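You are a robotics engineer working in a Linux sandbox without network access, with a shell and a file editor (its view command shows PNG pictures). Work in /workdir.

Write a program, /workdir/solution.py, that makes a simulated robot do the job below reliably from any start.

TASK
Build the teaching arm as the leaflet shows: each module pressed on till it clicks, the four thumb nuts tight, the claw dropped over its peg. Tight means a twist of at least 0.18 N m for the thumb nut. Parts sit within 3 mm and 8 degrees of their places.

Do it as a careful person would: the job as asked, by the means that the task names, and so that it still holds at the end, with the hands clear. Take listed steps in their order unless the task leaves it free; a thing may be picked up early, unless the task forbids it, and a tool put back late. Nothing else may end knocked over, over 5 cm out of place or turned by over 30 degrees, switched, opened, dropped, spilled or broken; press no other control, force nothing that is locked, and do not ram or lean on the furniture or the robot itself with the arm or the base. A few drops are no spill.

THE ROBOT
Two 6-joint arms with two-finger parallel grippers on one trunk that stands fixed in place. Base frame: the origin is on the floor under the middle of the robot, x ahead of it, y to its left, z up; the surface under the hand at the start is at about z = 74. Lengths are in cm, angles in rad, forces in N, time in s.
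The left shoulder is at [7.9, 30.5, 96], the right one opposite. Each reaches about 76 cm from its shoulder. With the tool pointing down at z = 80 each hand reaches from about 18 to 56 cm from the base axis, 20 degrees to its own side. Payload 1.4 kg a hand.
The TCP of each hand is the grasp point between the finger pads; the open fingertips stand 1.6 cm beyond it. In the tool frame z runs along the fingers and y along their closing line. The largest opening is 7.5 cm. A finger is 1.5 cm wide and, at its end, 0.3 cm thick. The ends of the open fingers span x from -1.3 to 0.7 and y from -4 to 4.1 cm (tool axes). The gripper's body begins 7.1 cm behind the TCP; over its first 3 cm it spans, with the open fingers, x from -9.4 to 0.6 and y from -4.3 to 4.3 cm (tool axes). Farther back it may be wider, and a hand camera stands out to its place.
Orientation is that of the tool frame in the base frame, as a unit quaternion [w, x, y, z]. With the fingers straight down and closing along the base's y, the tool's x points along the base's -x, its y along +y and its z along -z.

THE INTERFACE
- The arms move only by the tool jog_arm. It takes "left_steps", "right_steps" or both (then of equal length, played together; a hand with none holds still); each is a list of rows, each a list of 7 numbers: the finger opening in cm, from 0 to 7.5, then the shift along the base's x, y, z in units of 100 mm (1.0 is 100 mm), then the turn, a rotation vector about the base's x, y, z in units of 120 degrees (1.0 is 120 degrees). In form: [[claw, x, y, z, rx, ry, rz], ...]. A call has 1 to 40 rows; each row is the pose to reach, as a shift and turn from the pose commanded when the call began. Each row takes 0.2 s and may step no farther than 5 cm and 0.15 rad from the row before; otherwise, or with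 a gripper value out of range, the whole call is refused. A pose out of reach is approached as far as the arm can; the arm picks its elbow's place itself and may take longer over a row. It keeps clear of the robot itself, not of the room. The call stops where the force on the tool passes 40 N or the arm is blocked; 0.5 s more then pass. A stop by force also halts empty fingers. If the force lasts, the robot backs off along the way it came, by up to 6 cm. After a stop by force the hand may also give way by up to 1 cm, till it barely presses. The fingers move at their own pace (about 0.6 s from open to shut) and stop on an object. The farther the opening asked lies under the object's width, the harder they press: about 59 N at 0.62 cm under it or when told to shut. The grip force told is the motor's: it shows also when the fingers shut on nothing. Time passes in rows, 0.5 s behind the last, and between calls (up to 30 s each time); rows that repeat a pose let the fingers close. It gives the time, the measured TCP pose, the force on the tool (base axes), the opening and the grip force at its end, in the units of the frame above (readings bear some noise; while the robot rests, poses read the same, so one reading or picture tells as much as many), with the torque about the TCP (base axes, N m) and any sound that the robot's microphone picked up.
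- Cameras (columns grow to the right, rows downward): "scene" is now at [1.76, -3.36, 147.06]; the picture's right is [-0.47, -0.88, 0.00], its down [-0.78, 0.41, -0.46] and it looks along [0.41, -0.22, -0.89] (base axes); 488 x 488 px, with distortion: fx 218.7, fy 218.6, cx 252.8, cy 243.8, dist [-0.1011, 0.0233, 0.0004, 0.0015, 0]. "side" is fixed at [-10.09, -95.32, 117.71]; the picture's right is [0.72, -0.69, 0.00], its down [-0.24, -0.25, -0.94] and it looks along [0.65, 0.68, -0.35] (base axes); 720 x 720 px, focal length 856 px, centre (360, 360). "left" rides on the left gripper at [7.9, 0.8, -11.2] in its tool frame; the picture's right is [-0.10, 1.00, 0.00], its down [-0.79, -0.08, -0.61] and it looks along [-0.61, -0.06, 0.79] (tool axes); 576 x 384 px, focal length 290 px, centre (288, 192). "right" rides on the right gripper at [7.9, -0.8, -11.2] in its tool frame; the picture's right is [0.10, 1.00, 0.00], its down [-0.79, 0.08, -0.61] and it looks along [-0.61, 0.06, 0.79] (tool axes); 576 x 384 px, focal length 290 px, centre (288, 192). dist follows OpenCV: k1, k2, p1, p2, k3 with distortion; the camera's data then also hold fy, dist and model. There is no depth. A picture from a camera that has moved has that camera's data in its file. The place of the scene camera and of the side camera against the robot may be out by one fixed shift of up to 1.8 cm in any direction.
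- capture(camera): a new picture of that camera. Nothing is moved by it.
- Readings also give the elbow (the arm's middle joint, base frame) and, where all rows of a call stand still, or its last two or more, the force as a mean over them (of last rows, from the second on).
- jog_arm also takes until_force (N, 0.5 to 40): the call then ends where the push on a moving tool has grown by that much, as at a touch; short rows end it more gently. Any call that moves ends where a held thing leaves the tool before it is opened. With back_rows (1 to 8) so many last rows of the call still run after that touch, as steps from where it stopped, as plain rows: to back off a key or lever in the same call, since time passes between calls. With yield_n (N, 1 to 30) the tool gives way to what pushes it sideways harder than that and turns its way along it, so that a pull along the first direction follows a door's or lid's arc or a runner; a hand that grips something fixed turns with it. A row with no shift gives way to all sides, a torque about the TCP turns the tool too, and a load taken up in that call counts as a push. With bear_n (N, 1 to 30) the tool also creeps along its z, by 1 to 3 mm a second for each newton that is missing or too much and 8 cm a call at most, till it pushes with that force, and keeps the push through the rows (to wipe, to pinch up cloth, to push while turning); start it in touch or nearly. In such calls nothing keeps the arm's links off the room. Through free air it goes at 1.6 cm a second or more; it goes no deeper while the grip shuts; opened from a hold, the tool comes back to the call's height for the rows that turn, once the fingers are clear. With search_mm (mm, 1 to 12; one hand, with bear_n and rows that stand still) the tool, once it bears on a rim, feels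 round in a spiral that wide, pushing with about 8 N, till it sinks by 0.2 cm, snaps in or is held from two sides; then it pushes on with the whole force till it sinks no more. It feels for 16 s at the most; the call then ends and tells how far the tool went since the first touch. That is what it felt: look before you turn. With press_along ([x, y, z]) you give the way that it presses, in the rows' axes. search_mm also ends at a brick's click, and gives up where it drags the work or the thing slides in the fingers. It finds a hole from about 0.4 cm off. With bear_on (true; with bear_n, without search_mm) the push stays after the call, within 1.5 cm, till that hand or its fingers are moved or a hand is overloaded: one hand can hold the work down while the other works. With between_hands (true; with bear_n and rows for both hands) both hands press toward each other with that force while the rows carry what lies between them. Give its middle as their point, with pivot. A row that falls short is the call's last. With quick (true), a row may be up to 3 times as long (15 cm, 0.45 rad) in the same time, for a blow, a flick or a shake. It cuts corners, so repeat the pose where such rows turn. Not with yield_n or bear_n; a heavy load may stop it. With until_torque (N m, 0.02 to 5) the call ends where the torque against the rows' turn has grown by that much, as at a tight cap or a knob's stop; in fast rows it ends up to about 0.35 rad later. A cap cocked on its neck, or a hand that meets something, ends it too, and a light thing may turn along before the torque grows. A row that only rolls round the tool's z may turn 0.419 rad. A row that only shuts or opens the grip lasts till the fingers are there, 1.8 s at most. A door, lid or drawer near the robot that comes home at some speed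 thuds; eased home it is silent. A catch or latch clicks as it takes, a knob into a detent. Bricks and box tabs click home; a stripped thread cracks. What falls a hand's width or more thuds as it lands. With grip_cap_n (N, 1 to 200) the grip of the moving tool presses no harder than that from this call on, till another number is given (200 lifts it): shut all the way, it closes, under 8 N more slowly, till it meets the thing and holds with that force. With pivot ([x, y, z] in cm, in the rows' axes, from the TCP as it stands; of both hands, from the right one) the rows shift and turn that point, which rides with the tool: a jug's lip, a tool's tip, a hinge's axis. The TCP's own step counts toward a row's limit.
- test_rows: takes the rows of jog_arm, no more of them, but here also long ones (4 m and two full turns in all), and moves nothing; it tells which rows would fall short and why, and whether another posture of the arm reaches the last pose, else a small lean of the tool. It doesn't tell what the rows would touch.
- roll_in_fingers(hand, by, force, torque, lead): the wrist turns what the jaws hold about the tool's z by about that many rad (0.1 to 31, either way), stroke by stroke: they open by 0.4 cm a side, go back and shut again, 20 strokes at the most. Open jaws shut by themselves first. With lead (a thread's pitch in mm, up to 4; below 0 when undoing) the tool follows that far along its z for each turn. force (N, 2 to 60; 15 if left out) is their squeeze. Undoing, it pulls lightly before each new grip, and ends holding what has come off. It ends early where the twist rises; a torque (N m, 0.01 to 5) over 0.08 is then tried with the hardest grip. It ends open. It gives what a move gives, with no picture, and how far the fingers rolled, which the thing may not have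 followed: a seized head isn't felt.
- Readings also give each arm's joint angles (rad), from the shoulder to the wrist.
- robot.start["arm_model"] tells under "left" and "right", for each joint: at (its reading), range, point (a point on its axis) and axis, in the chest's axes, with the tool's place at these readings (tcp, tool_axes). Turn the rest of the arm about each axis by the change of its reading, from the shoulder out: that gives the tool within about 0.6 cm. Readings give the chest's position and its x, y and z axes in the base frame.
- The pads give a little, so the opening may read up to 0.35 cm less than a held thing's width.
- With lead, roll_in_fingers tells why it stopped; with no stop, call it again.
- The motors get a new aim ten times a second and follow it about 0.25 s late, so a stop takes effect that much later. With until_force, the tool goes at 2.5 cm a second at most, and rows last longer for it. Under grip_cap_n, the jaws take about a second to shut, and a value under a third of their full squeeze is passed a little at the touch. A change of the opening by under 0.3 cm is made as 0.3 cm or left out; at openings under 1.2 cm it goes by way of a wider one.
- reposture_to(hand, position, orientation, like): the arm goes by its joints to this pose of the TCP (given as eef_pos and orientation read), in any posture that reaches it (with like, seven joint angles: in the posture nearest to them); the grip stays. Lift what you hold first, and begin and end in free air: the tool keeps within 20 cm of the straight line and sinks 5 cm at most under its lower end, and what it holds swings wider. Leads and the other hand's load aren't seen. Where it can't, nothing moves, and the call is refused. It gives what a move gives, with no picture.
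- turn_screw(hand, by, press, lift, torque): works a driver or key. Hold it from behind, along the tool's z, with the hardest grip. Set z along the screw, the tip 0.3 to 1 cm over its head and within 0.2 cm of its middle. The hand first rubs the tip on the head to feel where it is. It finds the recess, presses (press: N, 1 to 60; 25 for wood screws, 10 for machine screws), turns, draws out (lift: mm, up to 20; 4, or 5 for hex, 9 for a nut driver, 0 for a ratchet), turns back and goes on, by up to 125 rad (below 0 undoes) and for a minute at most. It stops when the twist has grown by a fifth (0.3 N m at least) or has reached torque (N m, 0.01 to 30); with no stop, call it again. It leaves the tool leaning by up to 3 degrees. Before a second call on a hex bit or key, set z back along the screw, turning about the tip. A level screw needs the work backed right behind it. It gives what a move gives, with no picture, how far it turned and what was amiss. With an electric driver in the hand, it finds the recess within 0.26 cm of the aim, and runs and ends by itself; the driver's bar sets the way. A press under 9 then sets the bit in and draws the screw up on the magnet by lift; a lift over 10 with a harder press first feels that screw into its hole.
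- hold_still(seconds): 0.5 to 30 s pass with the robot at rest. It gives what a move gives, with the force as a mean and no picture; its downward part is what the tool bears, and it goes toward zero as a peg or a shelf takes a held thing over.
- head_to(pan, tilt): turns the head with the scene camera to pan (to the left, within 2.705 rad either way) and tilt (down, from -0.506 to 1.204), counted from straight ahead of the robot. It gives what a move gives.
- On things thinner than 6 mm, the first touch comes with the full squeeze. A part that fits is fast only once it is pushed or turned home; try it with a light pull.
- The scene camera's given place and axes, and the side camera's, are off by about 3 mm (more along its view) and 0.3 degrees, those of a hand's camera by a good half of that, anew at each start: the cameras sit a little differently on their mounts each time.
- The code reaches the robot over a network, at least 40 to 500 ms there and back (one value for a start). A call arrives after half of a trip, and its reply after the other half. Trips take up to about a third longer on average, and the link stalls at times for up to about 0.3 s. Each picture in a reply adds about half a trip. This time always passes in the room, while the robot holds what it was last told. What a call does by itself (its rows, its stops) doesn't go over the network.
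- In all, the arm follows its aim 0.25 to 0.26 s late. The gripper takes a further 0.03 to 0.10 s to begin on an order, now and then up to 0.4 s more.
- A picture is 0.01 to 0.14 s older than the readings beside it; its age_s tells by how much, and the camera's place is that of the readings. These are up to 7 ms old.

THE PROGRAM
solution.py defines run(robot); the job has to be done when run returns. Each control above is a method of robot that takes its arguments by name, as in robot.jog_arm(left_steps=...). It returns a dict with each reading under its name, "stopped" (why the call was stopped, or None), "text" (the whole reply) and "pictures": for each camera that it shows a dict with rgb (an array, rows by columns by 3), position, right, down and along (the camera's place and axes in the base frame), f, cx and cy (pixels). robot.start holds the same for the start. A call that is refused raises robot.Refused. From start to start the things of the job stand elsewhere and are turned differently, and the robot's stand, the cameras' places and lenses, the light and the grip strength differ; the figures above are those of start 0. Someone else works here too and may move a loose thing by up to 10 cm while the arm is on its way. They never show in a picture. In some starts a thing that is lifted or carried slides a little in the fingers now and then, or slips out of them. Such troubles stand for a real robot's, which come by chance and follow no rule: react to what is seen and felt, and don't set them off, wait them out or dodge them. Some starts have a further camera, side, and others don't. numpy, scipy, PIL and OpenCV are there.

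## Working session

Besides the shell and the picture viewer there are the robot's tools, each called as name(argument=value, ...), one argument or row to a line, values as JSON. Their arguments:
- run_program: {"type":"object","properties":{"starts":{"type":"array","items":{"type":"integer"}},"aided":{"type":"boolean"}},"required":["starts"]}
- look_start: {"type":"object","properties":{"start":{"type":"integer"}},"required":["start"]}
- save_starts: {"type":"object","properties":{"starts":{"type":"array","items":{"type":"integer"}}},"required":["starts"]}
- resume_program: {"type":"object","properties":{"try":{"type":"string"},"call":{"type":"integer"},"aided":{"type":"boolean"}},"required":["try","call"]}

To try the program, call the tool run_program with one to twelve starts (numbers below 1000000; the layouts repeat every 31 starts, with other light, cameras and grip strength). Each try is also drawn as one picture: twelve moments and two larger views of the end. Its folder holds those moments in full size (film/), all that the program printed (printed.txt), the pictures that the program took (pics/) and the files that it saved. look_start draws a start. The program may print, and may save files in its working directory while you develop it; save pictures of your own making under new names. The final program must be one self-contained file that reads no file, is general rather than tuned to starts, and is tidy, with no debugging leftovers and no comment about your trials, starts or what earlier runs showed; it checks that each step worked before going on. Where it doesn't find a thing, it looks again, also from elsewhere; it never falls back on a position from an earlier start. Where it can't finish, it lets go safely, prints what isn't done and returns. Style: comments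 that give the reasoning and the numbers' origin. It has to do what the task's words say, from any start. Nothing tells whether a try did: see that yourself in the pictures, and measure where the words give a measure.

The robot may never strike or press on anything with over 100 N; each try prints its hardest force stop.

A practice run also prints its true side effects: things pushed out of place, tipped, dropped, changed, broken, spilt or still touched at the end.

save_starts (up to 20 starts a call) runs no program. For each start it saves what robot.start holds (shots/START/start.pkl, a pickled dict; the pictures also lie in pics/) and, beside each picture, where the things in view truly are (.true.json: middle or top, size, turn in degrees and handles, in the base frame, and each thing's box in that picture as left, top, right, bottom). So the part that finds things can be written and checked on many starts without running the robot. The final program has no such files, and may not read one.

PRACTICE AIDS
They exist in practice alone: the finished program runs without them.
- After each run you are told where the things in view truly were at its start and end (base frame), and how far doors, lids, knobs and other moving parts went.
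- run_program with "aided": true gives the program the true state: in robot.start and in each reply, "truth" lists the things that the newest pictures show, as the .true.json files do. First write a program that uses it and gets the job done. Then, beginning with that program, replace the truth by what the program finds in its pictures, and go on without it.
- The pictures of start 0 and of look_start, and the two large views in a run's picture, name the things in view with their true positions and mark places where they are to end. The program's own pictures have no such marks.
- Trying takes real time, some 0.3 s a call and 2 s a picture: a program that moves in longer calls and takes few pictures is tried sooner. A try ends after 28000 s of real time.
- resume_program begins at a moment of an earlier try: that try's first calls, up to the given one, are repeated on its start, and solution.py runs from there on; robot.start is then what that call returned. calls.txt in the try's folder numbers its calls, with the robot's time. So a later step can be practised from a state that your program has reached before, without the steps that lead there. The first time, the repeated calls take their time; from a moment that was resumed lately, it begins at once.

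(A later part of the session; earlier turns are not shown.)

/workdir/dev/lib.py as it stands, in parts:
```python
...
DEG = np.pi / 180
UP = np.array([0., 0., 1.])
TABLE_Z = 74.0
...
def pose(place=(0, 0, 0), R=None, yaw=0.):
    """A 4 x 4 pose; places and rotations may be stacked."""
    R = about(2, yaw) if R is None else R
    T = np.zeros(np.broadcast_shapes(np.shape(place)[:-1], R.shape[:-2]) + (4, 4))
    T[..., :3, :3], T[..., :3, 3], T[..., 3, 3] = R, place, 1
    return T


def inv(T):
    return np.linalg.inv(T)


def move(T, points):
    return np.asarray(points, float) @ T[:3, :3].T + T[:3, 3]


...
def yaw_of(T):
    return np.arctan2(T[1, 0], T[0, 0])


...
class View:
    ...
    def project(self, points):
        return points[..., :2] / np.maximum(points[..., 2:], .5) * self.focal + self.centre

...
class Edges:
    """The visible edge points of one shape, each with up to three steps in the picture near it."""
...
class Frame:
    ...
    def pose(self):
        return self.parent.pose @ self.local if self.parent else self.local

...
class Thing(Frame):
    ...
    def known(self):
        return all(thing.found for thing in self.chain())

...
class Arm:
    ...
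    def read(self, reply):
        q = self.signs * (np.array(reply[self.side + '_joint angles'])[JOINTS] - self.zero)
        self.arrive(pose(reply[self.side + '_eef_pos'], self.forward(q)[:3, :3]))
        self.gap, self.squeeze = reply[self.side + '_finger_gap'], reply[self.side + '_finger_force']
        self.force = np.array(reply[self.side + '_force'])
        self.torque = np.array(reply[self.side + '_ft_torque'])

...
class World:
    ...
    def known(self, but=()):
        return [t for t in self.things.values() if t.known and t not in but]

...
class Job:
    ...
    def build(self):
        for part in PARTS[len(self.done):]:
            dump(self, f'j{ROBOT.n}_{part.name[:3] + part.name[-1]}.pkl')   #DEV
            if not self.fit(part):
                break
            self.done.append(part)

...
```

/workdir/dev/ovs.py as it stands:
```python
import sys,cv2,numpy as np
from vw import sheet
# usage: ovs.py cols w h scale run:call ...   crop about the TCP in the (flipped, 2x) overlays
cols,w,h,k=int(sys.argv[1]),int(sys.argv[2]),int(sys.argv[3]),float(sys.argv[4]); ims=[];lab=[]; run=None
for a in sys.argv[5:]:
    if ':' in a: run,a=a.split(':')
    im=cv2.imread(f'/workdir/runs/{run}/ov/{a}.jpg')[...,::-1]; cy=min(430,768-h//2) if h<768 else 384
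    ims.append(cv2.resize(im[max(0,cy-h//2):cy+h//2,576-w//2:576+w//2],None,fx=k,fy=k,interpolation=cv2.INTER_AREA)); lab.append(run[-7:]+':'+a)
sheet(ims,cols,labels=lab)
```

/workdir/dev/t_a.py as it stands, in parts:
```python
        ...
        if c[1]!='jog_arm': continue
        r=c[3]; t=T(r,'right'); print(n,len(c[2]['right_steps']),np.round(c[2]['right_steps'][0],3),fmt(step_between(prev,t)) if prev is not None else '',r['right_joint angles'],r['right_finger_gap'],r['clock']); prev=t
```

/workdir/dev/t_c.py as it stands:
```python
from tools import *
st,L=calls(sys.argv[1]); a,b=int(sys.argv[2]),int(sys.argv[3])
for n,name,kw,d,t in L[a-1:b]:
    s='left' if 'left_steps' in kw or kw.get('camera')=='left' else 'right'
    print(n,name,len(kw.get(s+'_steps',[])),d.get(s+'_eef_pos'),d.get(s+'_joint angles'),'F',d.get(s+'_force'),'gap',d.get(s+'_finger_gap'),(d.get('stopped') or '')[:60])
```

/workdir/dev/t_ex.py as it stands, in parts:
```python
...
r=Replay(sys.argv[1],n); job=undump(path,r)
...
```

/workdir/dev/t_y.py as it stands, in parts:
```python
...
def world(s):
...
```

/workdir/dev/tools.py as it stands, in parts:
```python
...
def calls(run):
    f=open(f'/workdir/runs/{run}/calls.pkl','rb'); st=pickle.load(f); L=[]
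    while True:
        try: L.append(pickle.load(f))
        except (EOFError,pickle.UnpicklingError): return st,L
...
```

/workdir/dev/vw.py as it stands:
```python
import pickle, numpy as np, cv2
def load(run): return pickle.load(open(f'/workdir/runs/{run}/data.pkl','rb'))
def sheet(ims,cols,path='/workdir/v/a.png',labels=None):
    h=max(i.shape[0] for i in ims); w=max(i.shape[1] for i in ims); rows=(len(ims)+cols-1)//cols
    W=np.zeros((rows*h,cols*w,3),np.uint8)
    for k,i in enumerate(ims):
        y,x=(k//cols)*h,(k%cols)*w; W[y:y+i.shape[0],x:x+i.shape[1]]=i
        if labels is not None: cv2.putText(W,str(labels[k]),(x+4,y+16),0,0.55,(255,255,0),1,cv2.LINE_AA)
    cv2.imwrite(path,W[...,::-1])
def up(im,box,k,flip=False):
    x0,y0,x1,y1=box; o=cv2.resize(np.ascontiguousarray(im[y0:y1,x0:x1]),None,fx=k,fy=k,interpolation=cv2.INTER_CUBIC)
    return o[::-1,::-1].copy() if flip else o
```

```bash
cd /workdir; cat src/e_arm.py
```

```text
# ---------------------------------------------------------------- the arms

JOINTS = [0, 1, 3, 4, 5, 6]                 # the third of the seven readings is a dummy
DOWN = np.diag([-1., 1., -1.])              # the tool pointing down, closing along y
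WIDEST = 7.5
ROW_UNITS = np.array([10.] * 3 + [120 * DEG] * 3)

# A finger's sections along the tool's z: (z, x from, x to, thickness), from the hand pictures.
FINGER_SECTIONS = [(1.65, -.8, .25, .28), (-1., -2.8, .5, .72), (-5., -5.6, .4, 2.55),
                   (-7.1, -7.5, .4, 2.7)]


def finger_section(side, z, x0, x1, thickness):
    return [(x, side * y, z) for x in (x0, x1) for y in (0, thickness)]


FINGERS = {side: [Wedge(finger_section(side, *a), finger_section(side, *b))
                  for a, b in zip(FINGER_SECTIONS, FINGER_SECTIONS[1:])] for side in SIDES}
PALM = Shape([box(FINGER, (-9.4, .6), 13., (-9., -6.))])


def tool_axes(heading, tilt):
    """Fingers down, then swung by tilt about their closing line toward the heading."""
    return about(2, heading) @ about(1, -np.asarray(tilt, float)) @ DOWN


class Setback(Exception):
    """A step went wrong in a way that a fresh attempt may mend; blame: by the way it was tried."""

    def __init__(self, reason, blame=True):
        super().__init__(reason)
        self.blame = blame


class Stopped(Setback):
    """The robot ended a move early."""


class Arm:
    """Kinematics and reading errors of one arm, and the moves that it makes.

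    Joint angles are kept in one convention for both arms: swing, shoulder, elbow, wrist pitch,
    wrist yaw and roll, the last two being zero with the tool in the arm's plane.
    """

    # The readings' errors: six joint offsets, the sag of four joints under weight, and a shift.
    ERROR_SPREAD = [.035] * 6 + [.035] * 4 + [.5] * 3
    # What that model leaves over, and the joint travel (rad) after which it is a new draw.
    SLACK, SLACK_TRAVEL = np.array([.07] * 3 + [.25 * DEG] * 3), .6
    # Friction makes each joint stop about this far short of its command.
    STICTION = np.array([.1, .17, .17, .5, .33, .33]) * DEG
    # N m per rad between a joint's command and the link that it drives.
    STIFFNESS = np.array([300., 300., 300., 20., 20., 20.])
    # This near to straight, the elbow may turn only so far a row: if it goes faster, the hand is
    # up to 3 cm from where it reads for a second or two.
    STRETCHED, STRETCHED_STEP = .48, 1.6 * DEG

    def __init__(self, robot, side, kalman):
        self.robot, self.side, self.kalman = robot, side, kalman
        model = robot.start['arm_model'][side]
        chest = np.array(robot.start['chest position'])
        points, axes = np.array(model['point'])[JOINTS] + chest, np.array(model['axis'])[JOINTS]
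        tool = pose(chest + model['tcp'], nearest_rotation(np.array(model['tool_axes']).T))
        outward = unit((points[1] - points[0]) * [1, 1, 0])
        self.signs = np.sign([axes[0, 2], 1, 1, 1, -axes[4] @ outward, axes[5] @ tool[:3, 2]])
        self.zero = np.array([0, 0, 0, 0, np.pi / 2, 0])
        limits = self.signs * (np.array(model['range'])[JOINTS].T - self.zero)
        self.limits = np.sort(limits, 0)
        q = self.signs * (np.array(model['at'])[JOINTS] - self.zero)
        # Links as complex numbers (up + i outward), each for a joint angle of zero.
        wrist = points[4] + axes[4] * ((points[5] - points[4]) @ axes[4])
        chain = np.vstack([points[:4], wrist])
        self.links = (np.diff(chain @ UP + 1j * chain @ outward)
                      * np.exp(-1j * np.r_[0, np.cumsum(q[1:4])]))
        self.foot, self.grip_offset = points[0], (tool[:3, 3] - wrist) @ tool[:3, :3]

        self.q, self.aim = q, q
        self.opening = self.gap = WIDEST
        self.errors = np.zeros(len(self.ERROR_SPREAD))
        kalman.enrol(self, self.ERROR_SPREAD)
        self.tool = Frame(kalman, self, np.eye(4), self.SLACK)
        self.table_tint = np.zeros(3, 'f4')
        view = View(robot.start['pictures'][side], self.table_tint)
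        self.reported_mount = inv(tool) @ view.reported
        self.camera = Frame(kalman, self.tool, self.reported_mount, [.15] * 3 + [.3 * DEG] * 3)
        self.held, self.clicks = None, 0
        self.drag, self.offset = np.zeros(6), np.zeros(6)

    # ---- kinematics

    def skeleton(self, q):
        """Tool poses, and the places of foot, shoulder, elbow, wrist and wrist centre."""
        q = np.asarray(q)
        pitch = np.concatenate([0 * q[..., :1], np.cumsum(q[..., 1:4], -1)], -1)
        plane = np.cumsum(self.links * np.exp(1j * pitch), -1)
        plane = np.concatenate([0 * plane[..., :1], plane], -1)[..., None]
        swing = about(2, q[..., 0])
        joints = self.foot + plane.real * UP + plane.imag * swing[..., None, :, 0]
        R = (swing @ about(1, pitch[..., 3] - np.pi) @ about(0, -q[..., 4])
             @ about(2, -q[..., 5]) @ DOWN)
        return pose(joints[..., 4, :] + R @ self.grip_offset, R), joints

    def forward(self, q):
        return self.skeleton(q)[0]

    def inverse(self, T):
        """Elbow-up joint angles for poses as the motors read them; NaN where out of reach."""
        wrist = T[..., :3, 3] - T[..., :3, :3] @ self.grip_offset - self.foot
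        swing = np.arctan2(wrist[..., 1], wrist[..., 0])
        M = about(2, -swing) @ T[..., :3, :3] @ DOWN
        pitch = np.arctan2(M[..., 0, 2], M[..., 2, 2]) + np.pi
        yaw = np.arcsin(np.clip(M[..., 1, 2], -1, 1))
        roll = -np.arctan2(M[..., 1, 0], M[..., 1, 1])
        column, upper, fore, hand = self.links
        reach = (wrist[..., 2] + 1j * np.hypot(wrist[..., 0], wrist[..., 1])
                 - column - hand * np.exp(1j * pitch))
        cosine = (abs(reach) ** 2 - abs(upper) ** 2 - abs(fore) ** 2) / (2 * abs(upper * fore))
        elbow = np.arccos(np.where(abs(cosine) < 1, cosine, np.nan)) - np.angle(fore / upper)
        shoulder = np.angle(reach) - np.angle(upper + fore * np.exp(1j * elbow))
        return np.stack([swing, shoulder, elbow, pitch - shoulder - elbow, yaw, roll], -1)

    def room(self, q):
        """The least angle by which joints may still turn; the elbow ends just short of straight."""
        room = np.minimum(q - self.limits[0], self.limits[1] - q).min(-1)
        return np.nan_to_num(np.minimum(room, .5 * (self.crook(q) - .06)), nan=-1.)

    def crook(self, q):
        """How far the elbow is from straight."""
        return q[..., 2] + np.angle(self.links[2] / self.links[1])

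    def jacobian(self, q):
        T, joints = self.skeleton(q)
        swing = about(2, q[0])
        yaw_axis = -(swing @ about(1, q[1:4].sum() - np.pi))[:, 0]
        axes = np.array([UP, swing[:, 1], swing[:, 1], swing[:, 1], yaw_axis, T[:3, 2]])
        return np.vstack([np.cross(axes, T[:3, 3] - joints[[0, 1, 2, 3, 4, 4]]).T, axes.T])

    def sag(self, q):
        """The pattern of the weight's torque on the shoulder, elbow and two wrist joints."""
        T, joints = self.skeleton(q)
        hand = T[..., :3, :] @ [-4.4, 0, -14., 1]
        places = np.concatenate([joints, hand[..., None, :]], -2) @ about(2, q[..., 0])
        _, shoulder, elbow, wrist, _, hand = np.moveaxis(places[..., 0], -1, 0)
        sideways = (places[..., 5, 1] - places[..., 4, 1]) * -np.cos(q[..., 1:4].sum(-1))
        return np.stack([hand + elbow + .7 * wrist - 2.7 * shoulder,
                         hand + .7 * wrist - 1.7 * elbow, hand - wrist, sideways], -1) / 50

    def bent(self, q):
        bent = q + self.errors[:6]
        bent[..., 1:5] += self.sag(q) * self.errors[6:10]
        return bent

    def true_pose(self, q):
        return pose(self.errors[10:]) @ self.forward(self.bent(np.asarray(q)))

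    def joints_for(self, T):
        """The readings at which the tool truly has this pose."""
        bent = self.inverse(pose(-self.errors[10:]) @ T @ inv(self.tool.local))
        q = bent
        for _ in range(3):
            q = q + bent - self.bent(q)
        return q

    # ---- the filter's side

    @property
    def pose(self):
        return self.true_pose(self.q)

    def locate(self):
        slopes = np.zeros((6, len(self.kalman.cov)))
        J = self.jacobian(self.bent(self.q))
        slopes[:, self.index] = np.c_[J, J[:, 1:5] * self.sag(self.q), np.eye(6)[:, :3]]
        return self.pose, slopes

    def shift(self, step):
        self.errors = self.errors + step

    def unsettle(self, keep):
        self.kalman.fade(self.tool, keep, self.SLACK)
        self.tool.local = nudged(np.eye(4), keep * step_between(np.eye(4), self.tool.local))

    def arrive(self, T):
        """Takes in a new reading of the tool's pose."""
        q = self.inverse(T)
        if np.isfinite(q).all():
            self.unsettle(.9 * np.exp(-np.abs(q - self.q).sum() / self.SLACK_TRAVEL))
            self.q = q

    def read(self, reply):
        q = self.signs * (np.array(reply[self.side + '_joint angles'])[JOINTS] - self.zero)
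        self.arrive(pose(reply[self.side + '_eef_pos'], self.forward(q)[:3, :3]))
        self.gap, self.squeeze = reply[self.side + '_finger_gap'], reply[self.side + '_finger_force']
        self.force = np.array(reply[self.side + '_force'])
        self.torque = np.array(reply[self.side + '_ft_torque'])

    def listen(self, reply):
        heard = str(reply.get('heard'))
        self.clicks += 'snap' in heard or 'click' in heard
        if reply.get('heard') or reply.get('stopped'): log('   HEARD', heard, reply.get('stopped'))   #DEV
        return reply

    def capture(self):
        reply = self.listen(self.robot.capture(camera=self.side))
        view = View(reply['pictures'][self.side], self.table_tint)
        view.n = getattr(self.robot, 'n', 0)   #DEV
        self.recall(view)
        return view

    def recall(self, view):
        """Takes the arm to stand as it did for this picture."""
        self.arrive(view.reported @ inv(self.reported_mount))

    def hand_items(self):
        T = self.tool.pose
        return [(wedge, T @ pose((0, side * self.gap / 2, 0)))
                for side in SIDES for wedge in FINGERS[side]] + [(PALM, T)]

    # ---- moving

    def jog(self, path, openings=None, **manner):
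        """Plays joint angles row by row; the rows count from the last command."""
        openings = np.broadcast_to(self.opening if openings is None else openings, len(path))
        path = np.clip(path, self.limits[0] + .02, self.limits[1] - .02)
        stride = 13. if manner.get('quick') else 4.5
        rows = [(q, float(opening)) for a, b, opening in zip([self.aim, *path], path, openings)
                for q in self.between(a, b, stride)]
        start = self.forward(self.aim)
        steps = [[opening, *(step_between(start, self.forward(q)) / ROW_UNITS).tolist()]
                 for q, opening in rows[:40]]
        reply = self.listen(self.robot.jog_arm(**{self.side + '_steps': steps}, **manner))
        self.read(reply)
        # A row that falls short ends the call as a stop does, with the command at the reading.
        stop = reply['stopped'] or re.search('out of reach.*|$', reply['text'])[0]
        done = int(re.search(r'row (\d+)|$', stop)[1] or len(steps))
        self.aim, self.opening = rows[done - 1]
        if stop:
            self.aim, self.offset = self.q, np.zeros(6)
            # Opening a grip that is wound up counts as falling short, but only in angle.
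            if 'short by 0.0 cm' not in stop:
                raise Stopped(stop)
        if rows[done:]:
            self.jog(*zip(*rows[done:]), **manner)

    def between(self, start, end, stride):
        """Joint angles from start (left out) to end, the tool making at most this stride."""
        poses = self.forward(np.linspace(start, end, 5))
        steps = np.array([step_between(a, b) for a, b in zip(poses, poses[1:])])
        count = 4 * max(np.linalg.norm(steps[:, :3], axis=1).max() / stride,
                        np.linalg.norm(steps[:, 3:], axis=1).max() / (.032 * stride))
        if min(self.crook(start), self.crook(end)) < self.STRETCHED:
            count = max(count, abs(end[2] - start[2]) / self.STRETCHED_STEP)
        return list(np.linspace(start, end, max(1, int(np.ceil(count))) + 1)[1:])

    def line(self, waypoints, stride, start=None):
        """Tool poses along straight lines through the waypoints."""
        poses = [self.tool.pose if start is None else start]
        for T in waypoints:
            origin, step = poses[-1], step_between(poses[-1], T)
            count = int(max(np.linalg.norm(step[:3]) / stride, np.linalg.norm(step[3:]) / .09)) + 1
            poses += [nudged(origin, step * (k + 1) / count) for k in range(count)]
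        return poses[1:]

    def rows_for(self, poses, friction=1.):
        """Commands that lead the tool through the poses, allowing for each joint's friction."""
        path = self.joints_for(np.array(poses))
        if not np.isfinite(path).all():
            raise Setback('the arm cannot reach that far')
        rows, most = [], friction * self.STICTION
        for before, q in zip(np.vstack([self.q, path]), path):
            self.drag = np.clip(self.drag + 4 * (q - before), -most, most)
            rows.append(q + self.drag + self.offset)
        return rows

    def give(self, force, point):
        """How far beyond its place each joint is to be sent to push with this force at a point.

        The wrist is far softer than the arm, so a command that merely lies below a tilted tool
        would push along the fingers and shove the work aside.
        """
        lever = point - self.tool.pose[:3, 3]
        return self.jacobian(self.q).T @ np.r_[force, np.cross(lever, force)] / 100 / self.STIFFNESS

    def steer(self, *waypoints, stride=1., free=True, friction=1.):
        """Straight moves; where they end free of any touch, they show what commands are off by."""
        rows = self.rows_for(self.line(waypoints, stride), friction)
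        self.jog(rows + rows[-1:])
        if free:
            self.offset = self.aim - self.q - self.drag
```

```bash
cd /workdir/dev; python t_c.py 035_start218 158 169 | cut -c1-220; ls ../runs/035_start218/ov | sort -n | awk '$1+0>=156 && $1+0<=170'; python ovs.py 2 576 384 1.3 035_start218:158 162 166 168
```

```text
158 capture 0 None None F None gap None 
159 jog_arm 4 [55.57, -19.81, 81.76] [0.201, 0.941, 0.0, 1.093, 0.819, 1.578, 0.054] F [0.9, 0.0, -3.4] gap 1.33 
160 jog_arm 2 [55.56, -19.81, 81.78] [0.201, 0.941, 0.0, 1.091, 0.82, 1.578, 0.054] F [0.2, 0.2, -2.1] gap 1.33 
161 jog_arm 20 [36.56, -12.8, 78.42] [0.517, 0.464, 0.0, 2.08, 0.312, 1.581, 0.01] F [4.1, 2.6, -2.0] gap 1.33 
162 capture 0 None None F None gap None 
163 jog_arm 4 [36.88, -12.45, 76.89] [0.517, 0.501, 0.0, 2.107, 0.222, 1.573, 0.01] F [-0.2, -0.6, 2.1] gap 1.33 
164 jog_arm 4 [36.82, -12.69, 76.18] [0.511, 0.524, 0.0, 2.107, 0.211, 1.573, 0.007] F [-3.5, -1.1, 12.3] gap 1.33 
165 jog_arm 9 [35.95, -13.31, 80.31] [0.508, 0.386, 0.0, 2.105, 0.356, 1.571, 0.007] F [0.5, 0.6, -2.1] gap 2.82 
166 capture 0 None None F None gap None 
167 jog_arm 2 [35.86, -13.21, 80.53] [0.511, 0.377, 0.0, 2.108, 0.36, 1.571, 0.007] F [3.5, 1.1, -1.7] gap 3.81 
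168 capture 0 None None F None gap None 
169 jog_arm 4 [36.0, -12.94, 78.55] [0.517, 0.438, 0.0, 2.119, 0.291, 1.573, 0.007] F [-2.1, -0.7, 1.1] gap 3.81 
156.jpg
158.jpg
162.jpg
166.jpg
168.jpg
170.jpg
```

View /workdir/v/a.png

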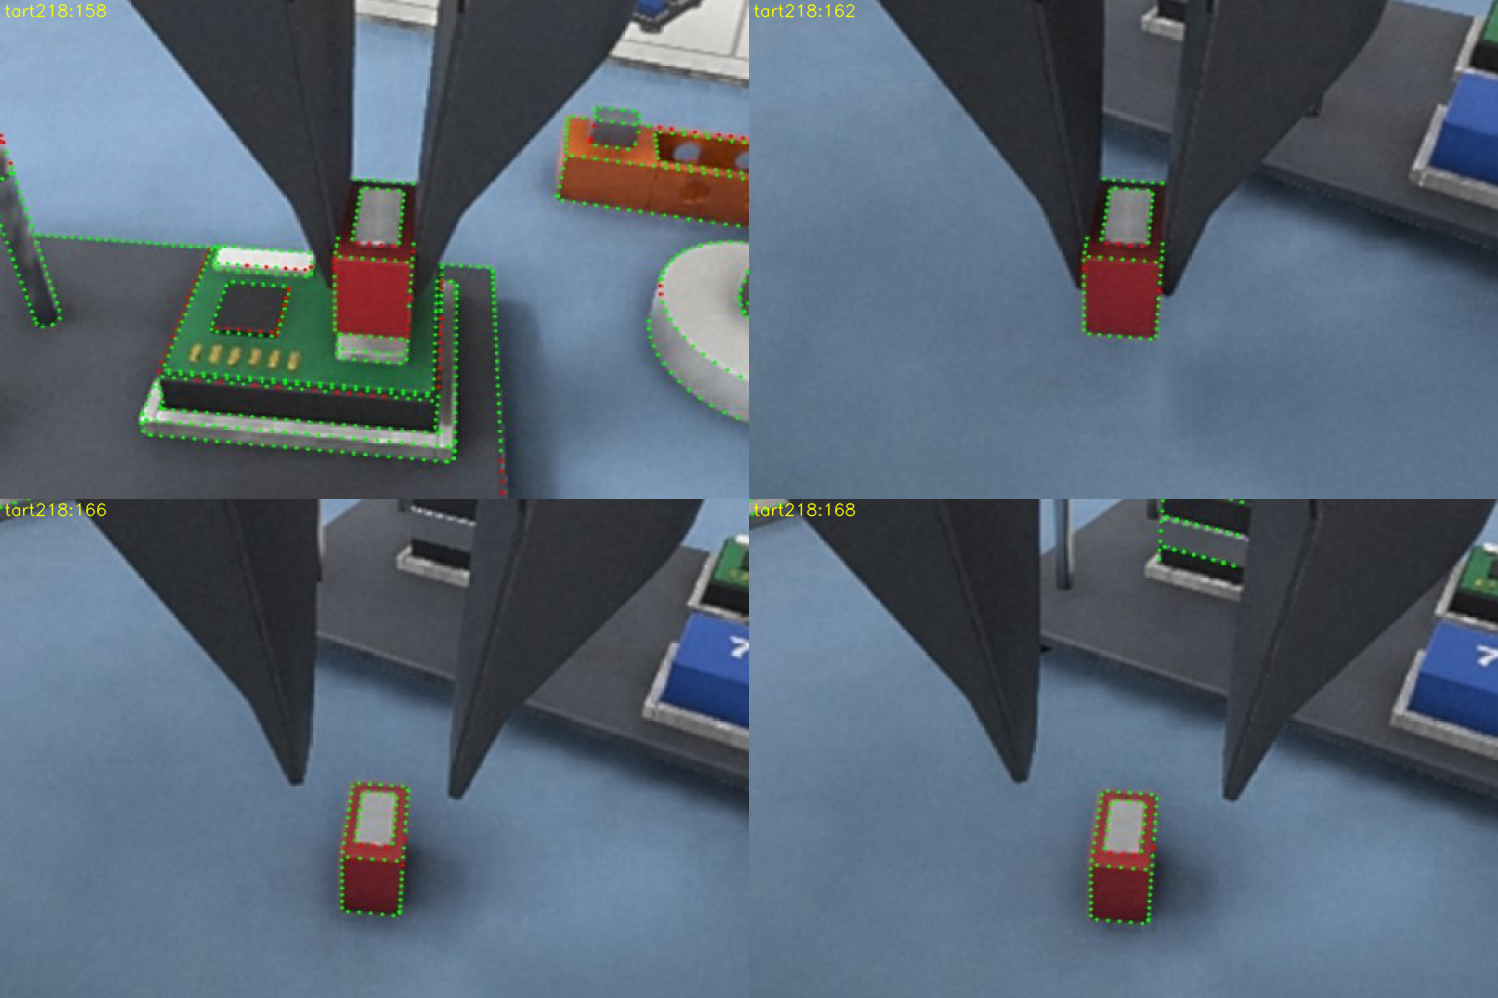

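```bash
cd /workdir/dev; cat t_ex.py; cat rec.py | head -80; ls ../runs/035_start218/*.pkl; cat ../runs/035_start218/*.json 2>/dev/null | head -c 600; ls ../runs/035_start218
```

```text
from tools import *
# replays a run offline from a snapshot, as long as the calls agree in kind
class Replay:
    class Refused(Exception): pass
    def __init__(s,run,n): s.start,s.L=calls(run); s.n=n; s.clock=0
    def __getattr__(s,name):
        if name.startswith('__'): raise AttributeError(name)
        def call(**kw):
            c=s.L[s.n]
            if c[1]!=name: raise SystemExit(f'diverged at {s.n+1}: {name} vs {c[1]}')
            s.n+=1; r=dict(c[3]); s.clock=r.get('clock',s.clock)
            if r.get('pictures'): k,p=pic(c); r['pictures']={k:p}
            return r
        return call
import lib
path=glob.glob(f'/workdir/runs/{sys.argv[1]}/j*{sys.argv[2]}.pkl')[0]; n=int(os.path.basename(path)[1:].split('_')[0])
r=Replay(sys.argv[1],n); job=undump(path,r)
for t in job.world.things.values(): t.__dict__.setdefault('fitted',False)
lib.log=lambda *a:(print(f'[{r.n}]',*a) if a[0]!='look' and r.n>=int(sys.argv[3]) else None); lib.snap=lambda *a:None; lib.dump=lambda *a:None; lib.ROBOT=r
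job.build()
import pickle, time, sys, traceback, io, os
class Recorder:
    """logs every call and reply (pictures by number)"""
    def __init__(s,robot,n=0):
        s.r=robot; s.start=robot.start; s.Refused=robot.Refused; s.n=n; s.f=open('calls.pkl','wb'); s.clock=robot.start.get('clock',0)
        pickle.dump(dict(robot.start),s.f); s.truth=robot.start.get('truth')
    def __getattr__(s,name):
        if name.startswith('__'): raise AttributeError(name)
        fn=getattr(s.r,name)
        def call(**kw):
            t=time.time(); r=fn(**kw); s.n+=1; s.clock=r.get('clock',s.clock); s.truth=r.get('truth',s.truth)
            d=dict(r)
            if 'pictures' in d: d['pictures']={k:{a:(b if a!='rgb' else cv2.imencode('.png',b,[cv2.IMWRITE_PNG_COMPRESSION,1])[1]) for a,b in v.items()} for k,v in d['pictures'].items()}
            pickle.dump((s.n,name,kw,d,time.time()-t),s.f); s.f.flush(); return r
        return call
class _P(pickle.Pickler):
    def persistent_id(s,o):
        if isinstance(o,type) and globals().get(o.__name__) is o: return ('cls',o.__name__)
        if type(o).__name__ in('Recorder','Replay'): return ('robot',)
        if isinstance(o,Shape):
            for k,v in SHAPES.items():
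                if v is o: return ('shape',k)
        if isinstance(o,Part): return ('part',o.name)
        if isinstance(o,(Edges,View,Evidence)): return ('none',)
def dump(o,path):
    with open(path,'wb') as f: _P(f).dump(o)
def undump(path,robot=None):
    class U(pickle.Unpickler):
        def persistent_load(s,p): return {'cls':lambda:globals()[p[1]],'robot':lambda:robot,'shape':lambda:SHAPES[p[1]],'part':lambda:[x for x in PARTS if x.name==p[1]][0],'none':lambda:None}[p[0]]()
    return U(open(path,'rb')).load()
ROBOT=None; _LOG=None
np.set_printoptions(precision=2,suppress=True,linewidth=220)
def log(*a):
    if a==("",): return
    global _LOG
    if ROBOT is None: return
    if _LOG is None: _LOG=open('log.txt','w')
    print(f'[{ROBOT.n} {ROBOT.clock:.0f}s]',*a,file=_LOG,flush=True)
def fmt(step): return '(%.2f %.2f %.2f|%.1f %.1f %.1f)'%(*step[:3],*(np.asarray(step[3:])/DEG))
def snap(world,arm,view,supports):
    if ROBOT is None: return
    log('look',' '.join(f'{t.name}:{x:.2f}' for t,x in supports.items()))
    """overlay picture for debugging"""
    os.makedirs('ov',exist_ok=True); k=2
    im=cv2.resize(view.rgb.astype('u1'),None,fx=k,fy=k,interpolation=cv2.INTER_CUBIC); Ci=inv(arm.camera.pose)
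    for t,e in world.edges.items():
        for p,h in zip((view.project(move(Ci@t.pose,e.points))+.5)*k-.5,e.hit):
            if abs(p).max()<5000: cv2.circle(im,tuple(np.round(p*8).astype(int)),7,(0,255,0) if h>.5 else (255,0,0),-1,cv2.LINE_AA,3)
    cv2.imwrite(f'ov/{getattr(view,"n",ROBOT.n)}.jpg',im[::-1,::-1,::-1],[cv2.IMWRITE_JPEG_QUALITY,85])
def guarded(fn):
    def run(robot):
        global ROBOT; ROBOT=Recorder(robot); t=time.time()
        try: fn(ROBOT)
        except BaseException as e:
            log(traceback.format_exc()); print('EXC',repr(e)[:100])
        log('real',round(time.time()-t),'cpu',round(time.process_time()))
    return run
../runs/035_start218/calls.pkl
../runs/035_start218/j20_boad.pkl
../runs/035_start218/j37_baty.pkl
../runs/035_start218/j55_sero.pkl
../runs/035_start218/j74_rado.pkl
calls.pkl
calls.txt
film
film.png
j20_boad.pkl
j37_baty.pkl
j55_sero.pkl
j74_rado.pkl
log.txt
ov
pics
printed.txt
solution.py
```

```bash
cd /workdir/dev; cat > t_218.py <<'E'
import sys; sys.argv=['x','035_start218','rado','150']
src=open('t_ex.py').read().replace('job.build()','')
exec(src)
def snap(world,arm,view,supports):
    if r.n in (76,84,158,162,166,168):
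        print(r.n,'base',world['base'].pose[:3,3],round(yaw_of(world['base'].pose)/DEG,1),{t.name:round(float(x),2) for t,x in supports.items()}, 'err',arm.errors[:6]/DEG, arm.errors[10:])
    if r.n==162:
        k=2; im=cv2.resize(view.rgb.astype('u1'),None,fx=k,fy=k,interpolation=cv2.INTER_CUBIC); Ci=inv(arm.camera.pose)
        for t in world.known():
            if t.name in('leaflet','stand'): continue
            e=Edges(view,[(t.shape,Ci@t.pose)],0,Ci@pose(UP*TABLE_Z),3)
            if e.count:
                for p in (view.project(move(Ci@t.pose,e.points))+.5)*k-.5:
                    if abs(p).max()<5000: cv2.circle(im,tuple(np.round(p*8).astype(int)),9,(255,255,0),-1,cv2.LINE_AA,3)
        cv2.imwrite('/workdir/v/a.png',im[::-1,::-1,::-1])
    if r.n>=168: raise SystemExit
lib.snap=snap
job.build()
E
python t_218.py 2>&1 | cut -c1-260 | tail -22
```

```text
84 base [ 51.71 -13.41  74.  ] -81.1 {'base': 0.79, 'deck': 0.76, 'board': 0.75, 'battery': 0.82, 'radio': 0.76, 'disc': 0.85, 'forearm': 0.74, 'shoulder': 0.81, 'servo': 0.77} err [-1.37 -0.81 -0.13  1.39 -0.82 -1.81] [ 0.21  0.06 -0.23]
[150]   see enter T (-0.05 0.17 0.75|0.1 -0.1 -0.0) F [2.9 0.3 5.2] aim [0.   0.08] ray [-0.04  0.72 -0.69]
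[152]   see enter T (-0.05 0.11 0.76|0.4 -0.0 -0.0) F [-8.4 -1.6  0.2] aim [0.   0.06] ray [-0.04  0.72 -0.69]
[154]   see enter F (-0.02 0.38 1.68|0.6 -0.1 -0.0) F [-8.3 -1.7  0.5] aim [0.02 0.06] ray [-0.04  0.73 -0.69]
[156]   see enter T (-0.00 -0.30 0.72|-0.2 -0.1 0.1) F [ 2.5  0.3 12.4] aim [0.02 0.06] ray [-0.04  0.72 -0.7 ]
158 base [ 51.72 -13.4   74.  ] -81.2 {'base': 0.79, 'deck': 0.8, 'board': 0.75, 'battery': 0.85, 'radio': 0.74, 'disc': 0.85, 'forearm': 0.73, 'shoulder': 0.78, 'servo': 0.79} err [-1.36 -0.77 -0.42  1.46 -0.79 -1.83] [ 0.19  0.06 -0.23]
[158]   see enter T (-0.01 -0.29 0.74|-0.4 0.2 0.1) F [2.7 0.4 9. ] aim [0.02 0.06] ray [-0.05  0.71 -0.7 ]
radio: it does not go onto its seat
[159] SETBACK radio it does not go onto its seat | fit:2522 set_on:2498 run:2053 enter:1946
162 base [ 51.71 -13.4   74.  ] -81.2 {'base': 0.21, 'board': 0.24, 'battery': 0.24, 'radio': 0.77, 'forearm': 0.26} err [-1.35 -0.73 -0.34  1.53 -0.8  -1.83] [ 0.2   0.06 -0.24]
[164]   down -0.1 [-3.5 -1.1 12.3] 2.1
166 base [ 51.68 -13.43  74.  ] -81.2 {'base': 0.31, 'board': 0.31, 'battery': 0.35, 'radio': 0.78, 'disc': 0.18, 'forearm': 0.17, 'servo': 0.25, 'nut 1': 0.84} err [-1.35 -0.68 -0.2   1.56 -0.83 -1.82] [ 0.18  0.   -0.26]
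[166] ===== radio right 90 15 cost 0.1 3.8 2.8
168 base [ 51.7  -13.44  74.  ] -81.2 {'base': 0.18, 'tray': 0.79, 'board': 0.06, 'battery': 0.11, 'radio': 0.77, 'disc': 0.78, 'forearm': 0.73, 'servo': 0.21, 'nut 1': 0.83} err [-1.34 -0.68 -0.19  1.59 -0.83 -1.82] [ 0.21 -0.01 -0.27]
```

View /workdir/v/a.png

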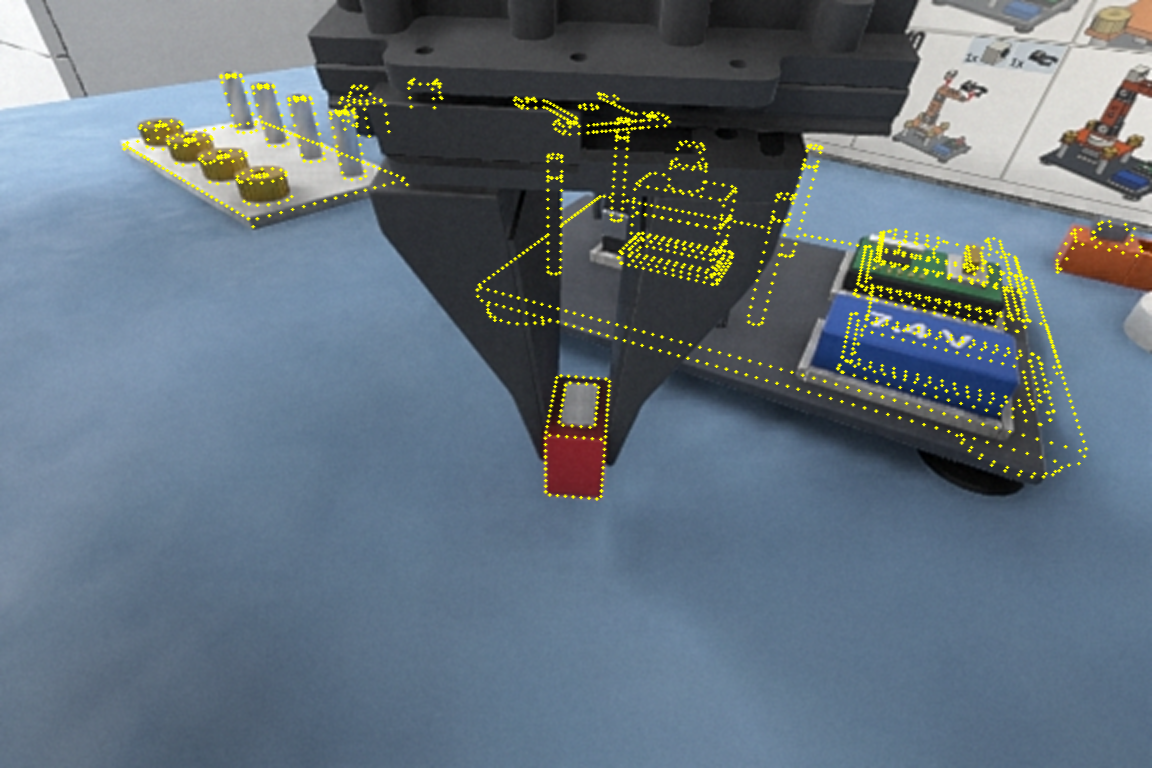

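```bash
cd /workdir/dev; sed -n 1,138p ../src/g_plan.py; python - <<'E'
from tools import *
s,L=calls('035_start218')
for c in L[158:161]:
    print(c[0],c[1],c[3]['text'][:300].replace('\n',' | '))
    print(np.round(np.array(c[2]['right_steps'])*[1,10,10,10,120,120,120],1))
E
```

```text
# ---------------------------------------------------------------- keeping clear

def finger_points():
    sections = np.array(FINGER_SECTIONS)[::-1]
    points = []
    for z in (1.65, 1.1, .5, -.2, -1, -1.9, -2.9, -4, -5, -6, -7.1):
        x0, x1, thickness = (np.interp(z, sections[:, 0], sections[:, k]) for k in (1, 2, 3))
        count = int(np.ceil((x1 - x0) / (.7 - .12 * z))) + 1
        points += [(x, y, z) for x in np.linspace(x0, x1, count) for y in (0, thickness)]
    return np.array(points)


FINGER_POINTS = finger_points()
# Balls (x, y, z, radius) around the fingers' heel, the gripper's body, the wrist, the camera's
# strut and the camera, sized from side views of the hand.
HAND_BALLS = np.array([(-9., y, -5.9, .8) for y in np.linspace(-4.5, 4.5, 7)]
                      + [(x, y, -8.8, 1.8) for x in (-7.8, -4.4, -1.) for y in (-2.8, 0, 2.8)]
                      + [(-4.4, 0, z, 3.8) for z in (-11.5, -15, -19)]
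                      + [(x, 0, -13., 1.2) for x in (1, 3.5)]
                      + [(x, y, z, 1.75) for x, z in ((6.3, -13.3), (8.2, -12.3)) for y in (-1, 1)])
PLATFORM = Shape([box(ANY, (-12, 15.5), 90., (82, 92))])       # what the arms are bolted to


def clearance(world, arm, qs, opening, ignore=(), floor=TABLE_Z):
    """The free space around the arm and its load at each set of joint angles, less a margin."""
    qs = np.atleast_2d(qs)
    local = np.vstack([(FINGER_POINTS + [0, opening / 2, 0]) * [1, side, 1] for side in SIDES]
                      + [HAND_BALLS[:, :3]])
    radii = np.r_[np.zeros(2 * len(FINGER_POINTS)), HAND_BALLS[:, 3]]
    # The margin allows for the tool being turned by 2 degrees; its lean is known three times better.
    margins = .04 * np.linalg.norm(local - [0, 0, 1.], axis=1)
    radii = radii + margins
    if arm.held:
        skin = move(arm.held.local, arm.held.shape.skin()[0][::4])
        local, radii = np.vstack([local, skin]), np.r_[radii, np.full(len(skin), .1)]
    points = move_each(arm.true_pose(qs) @ arm.tool.local, local)
    joints = arm.skeleton(arm.bent(qs))[1]
    links = np.array([[1, 0, 0], [.5, .5, 0], [.25, .75, 0], [0, 1, 0], [0, 0, 1]]) @ joints[:, 2:]
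    points, radii = np.concatenate([points, links], 1), np.r_[radii, np.full(5, 6.)]
    free = points[..., 2] - floor
    free[:, :len(margins)] += .67 * margins
    obstacles = [(t.shape, t.pose) for t in world.known(ignore) if t is not arm.held]
    for shape, T in obstacles + [(PLATFORM, np.eye(4))]:
        inside = (points - T[:3, 3]) @ T[:3, :3]
        near = np.maximum(shape.low - inside, inside - shape.high).max(-1) < radii + 4
        if near.any():
            free[near] = np.minimum(free[near], shape.distance(inside[near]))
    return np.minimum((free - radii).min(1), 4)


def lifted(arm, q, level):
    """Joint angles with the tool raised to this level, drawn in where the reach needs it."""
    T = arm.true_pose(q)
    inward = unit((arm.foot - T[:3, 3]) * [1, 1, 0])
    shifts = np.outer(np.arange(0, 25, 1.5), inward) + UP * max(0, level - T[2, 3])
    options = arm.joints_for(pose(shifts) @ T @ arm.tool.local)
    return options[np.argmax(arm.room(options) > min(.08, arm.room(q) - .01))]


def travel(world, arm, goal, opening=None):
    """Moves to joint angles by the lowest of a few routes that keeps well clear of everything."""
    opening = arm.opening if opening is None else opening
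    width = arm.gap if arm.held else max(opening, arm.gap)
    if not np.isfinite(goal).all():
        raise Setback('the arm cannot reach that far')
    heights = arm.true_pose([arm.q, goal])[:, 2, 3]
    routes = [[arm.q, goal]] + [[arm.q, lifted(arm, arm.q, level), lifted(arm, goal, level), goal]
                                for level in heights.min() + np.array([3, 6, 9, 13, 17, 22, 28])]
    best = None
    for route in routes:
        if not (arm.room(np.array(route)) >= min(0, *arm.room(np.array([arm.q, goal])))).all():
            continue
        path = np.array([route[0]] + [q for a, b in zip(route, route[1:])
                                      for q in arm.between(a, b, 1.2)])
        # Loose parts may have been moved unseen, so the way also stays above the tallest.
        free = clearance(world, arm, path, width, floor=TABLE_Z + 4.5)
        if free.min() < min(0, free[0], free[-1]) - .1:
            continue
        hops = np.linalg.norm(np.diff(arm.true_pose(path)[:, :3, 3], axis=0), axis=1)
        run = np.r_[0, np.cumsum(hops)]
        # The ends may be tight, but the way has to open out from them.
        wanted = np.minimum(2.5, np.minimum(free[0] + .15 * run, free[-1] + .15 * (run[-1] - run)))
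        shortfall = (wanted - free).max()
        if best is None or shortfall < best[0] - .1:
            best = shortfall, path, free
        if shortfall < .3:
            break
    if best is None:
        raise Setback('there is no clear way')
    _, path, free = best
    # The arm trails its aim and cuts corners, so it goes slowly where there is little room.
    rows, k = [], 0
    while k < len(path) - 1:
        k = min(k + int(np.clip(free[max(0, k - 3):k + 5].min(), 1, 3.5)), len(path) - 1)
        rows.append(path[k])
    arm.jog(rows + rows[-1:], opening)
    # At rest in free air the command lies within a few millimetres of the reading.
    reading = arm.forward(arm.q)
    limit = spread6(.4, .4, 1.5, 1.5)
    lag = np.clip(step_between(reading, arm.forward(arm.aim)), -limit, limit)
    arm.aim = arm.inverse(nudged(reading, lag))
    arm.drag = np.clip(4 * (goal - path[max(0, len(path) - 5)]), -arm.STICTION, arm.STICTION)
    arm.offset = arm.aim - arm.q - arm.drag


def vantage(world, arm, spot, height=23., swing=0.):
    """Joint angles that show the hand camera a spot, a little short of where the fingers hide it.

    The tool is that high above the table and heads away from the shoulder, turned by swing.
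    """
    way = (spot - arm.foot)[:2]
    for rise, tilt in itertools.product((0, 6), (0, 10, 20, 30, -10, -20, 40)):
        R = tool_axes(np.arctan2(way[1], way[0]) + swing, tilt * DEG)
        eye, sight = R @ arm.camera.local[:3, 3], R @ about(1, -28 * DEG) @ UP
        length = (TABLE_Z + height + rise + eye[2] - spot[2]) / -sight[2]
        q = arm.joints_for(pose(spot - length * sight - eye, R))
        if arm.room(q) > .1 and clearance(world, arm, q, WIDEST)[0] > 2:
            return q
    return None


# ---------------------------------------------------------------- choosing grips

PAD = np.array([-.4, 0, .9])        # the middle of a fingertip's pad, in the tool frame
FIRST_TURN = -50 * DEG              # what a nut is turned by before it is let go

# The closing direction in degrees (None: any), the place and width between the pads, the least
# height of the fingertips, the best height of the pads and the top of the faces that they press,
# all in the part's frame; then what speaks against the hold, how much of the width is a boss that
# the pads may miss, and how much wider the fingers open.
Hold = collections.namedtuple('Hold', 'closing x y width floor best top cost boss spare',
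                              defaults=[0., 0., 2.4])
# Who takes a part how, how it is turned on arrival, and how far the fingers open at each end.
Plan = collections.namedtuple('Plan', 'cost arm grip spin opening release')


159 jog_arm clock: 254.7 | left_eef_pos: [30.06, 42.05, 98.99] | left_orientation: [0.046, -0.177, 0.983, 0.008] | left_force: [-0.7, -0.9, 1.2] | left_ft_torque: [0.06, 0.0, 0.02] | left_finger_gap: 4.9 | left_finger_force: 0.1 | left_joint angles: [-0.454, 0.072, 0.0, 1.702, 1.278, 1.562, -0.096] | left_elbow: [9.5, 31.71, 1
[[ 0.  -0.3  0.1  1.4  0.1  0.2  0.2]
 [ 0.  -0.3  0.1  2.1  0.1  0.2  0.2]
 [ 0.  -0.3  0.1  2.7  0.1  0.2  0.2]
 [ 0.  -0.3  0.1  2.7  0.1  0.2  0.2]]
160 jog_arm clock: 255.9 | left_eef_pos: [30.06, 42.05, 98.99] | left_orientation: [0.046, -0.177, 0.983, 0.008] | left_force: [0.4, -0.2, -0.6] | left_mean force: [-0.64, -0.07, -0.23] | left_ft_torque: [0.02, -0.04, 0.01] | left_finger_gap: 4.9 | left_finger_force: 0.1 | left_joint angles: [-0.454, 0.072, 0.0, 1.702, 1.278, 
[[0. 0. 0. 0. 0. 0. 0.]
 [0. 0. 0. 0. 0. 0. 0.]]
161 jog_arm clock: 260.8 | left_eef_pos: [30.06, 42.05, 98.99] | left_orientation: [0.046, -0.177, 0.983, 0.008] | left_force: [0.4, 1.2, -0.6] | left_ft_torque: [0.05, -0.03, 0.03] | left_finger_gap: 4.9 | left_finger_force: 0.1 | left_joint angles: [-0.454, 0.072, 0.0, 1.702, 1.278, 1.562, -0.096] | left_elbow: [9.5, 31.71, 
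[[  0.   -0.7   0.7  -0.6  -0.2   0.2   1.1]
 [  0.   -1.5   1.3  -0.7  -0.2   0.2   2.2]
 [  0.   -2.2   2.   -0.9  -0.2   0.1   3.2]
 [  0.   -3.1   2.6  -1.   -0.3   0.1   4.3]
 [  0.   -3.9   3.2  -1.2  -0.3   0.    5.4]
 [  0.   -4.8   3.7  -1.3  -0.3  -0.    6.5]
 [  0.   -5.7   4.2  -1.5  -0.4  -0.1   7.6]
 [  0.   -6.7   4.7  -1.7  -0.4  -0.1   8.7]
 [  0.   -7.7   5.1  -1.8  -0.4  -0.1   9.8]
 [  0.   -8.7   5.5  -2.   -0.4  -0.2  10.8]
 [  0.   -9.7   5.9  -2.2  -0.5  -0.2  11.9]
 [  0.  -10.8   6.2  -2.4  -0.5  -0.3  13. ]
 [  0.  -11.8   6.5  -2.6  -0.5  -0.3  14.1]
 [  0.  -13.    6.7  -2.7  -0.5  -0.4  15.2]
 [  0.  -14.1   6.9  -2.9  -0.6  -0.4  16.3]
 [  0.  -15.2   7.1  -3.1  -0.6  -0.5  17.4]
 [  0.  -16.4   7.2  -3.3  -0.6  -0.5  18.5]
 [  0.  -17.5   7.2  -3.5  -0.6  -0.6  19.5]
 [  0.  -18.7   7.2  -3.8  -0.7  -0.6  20.6]
 [  0.  -18.7   7.2  -3.8  -0.7  -0.6  20.6]]
```

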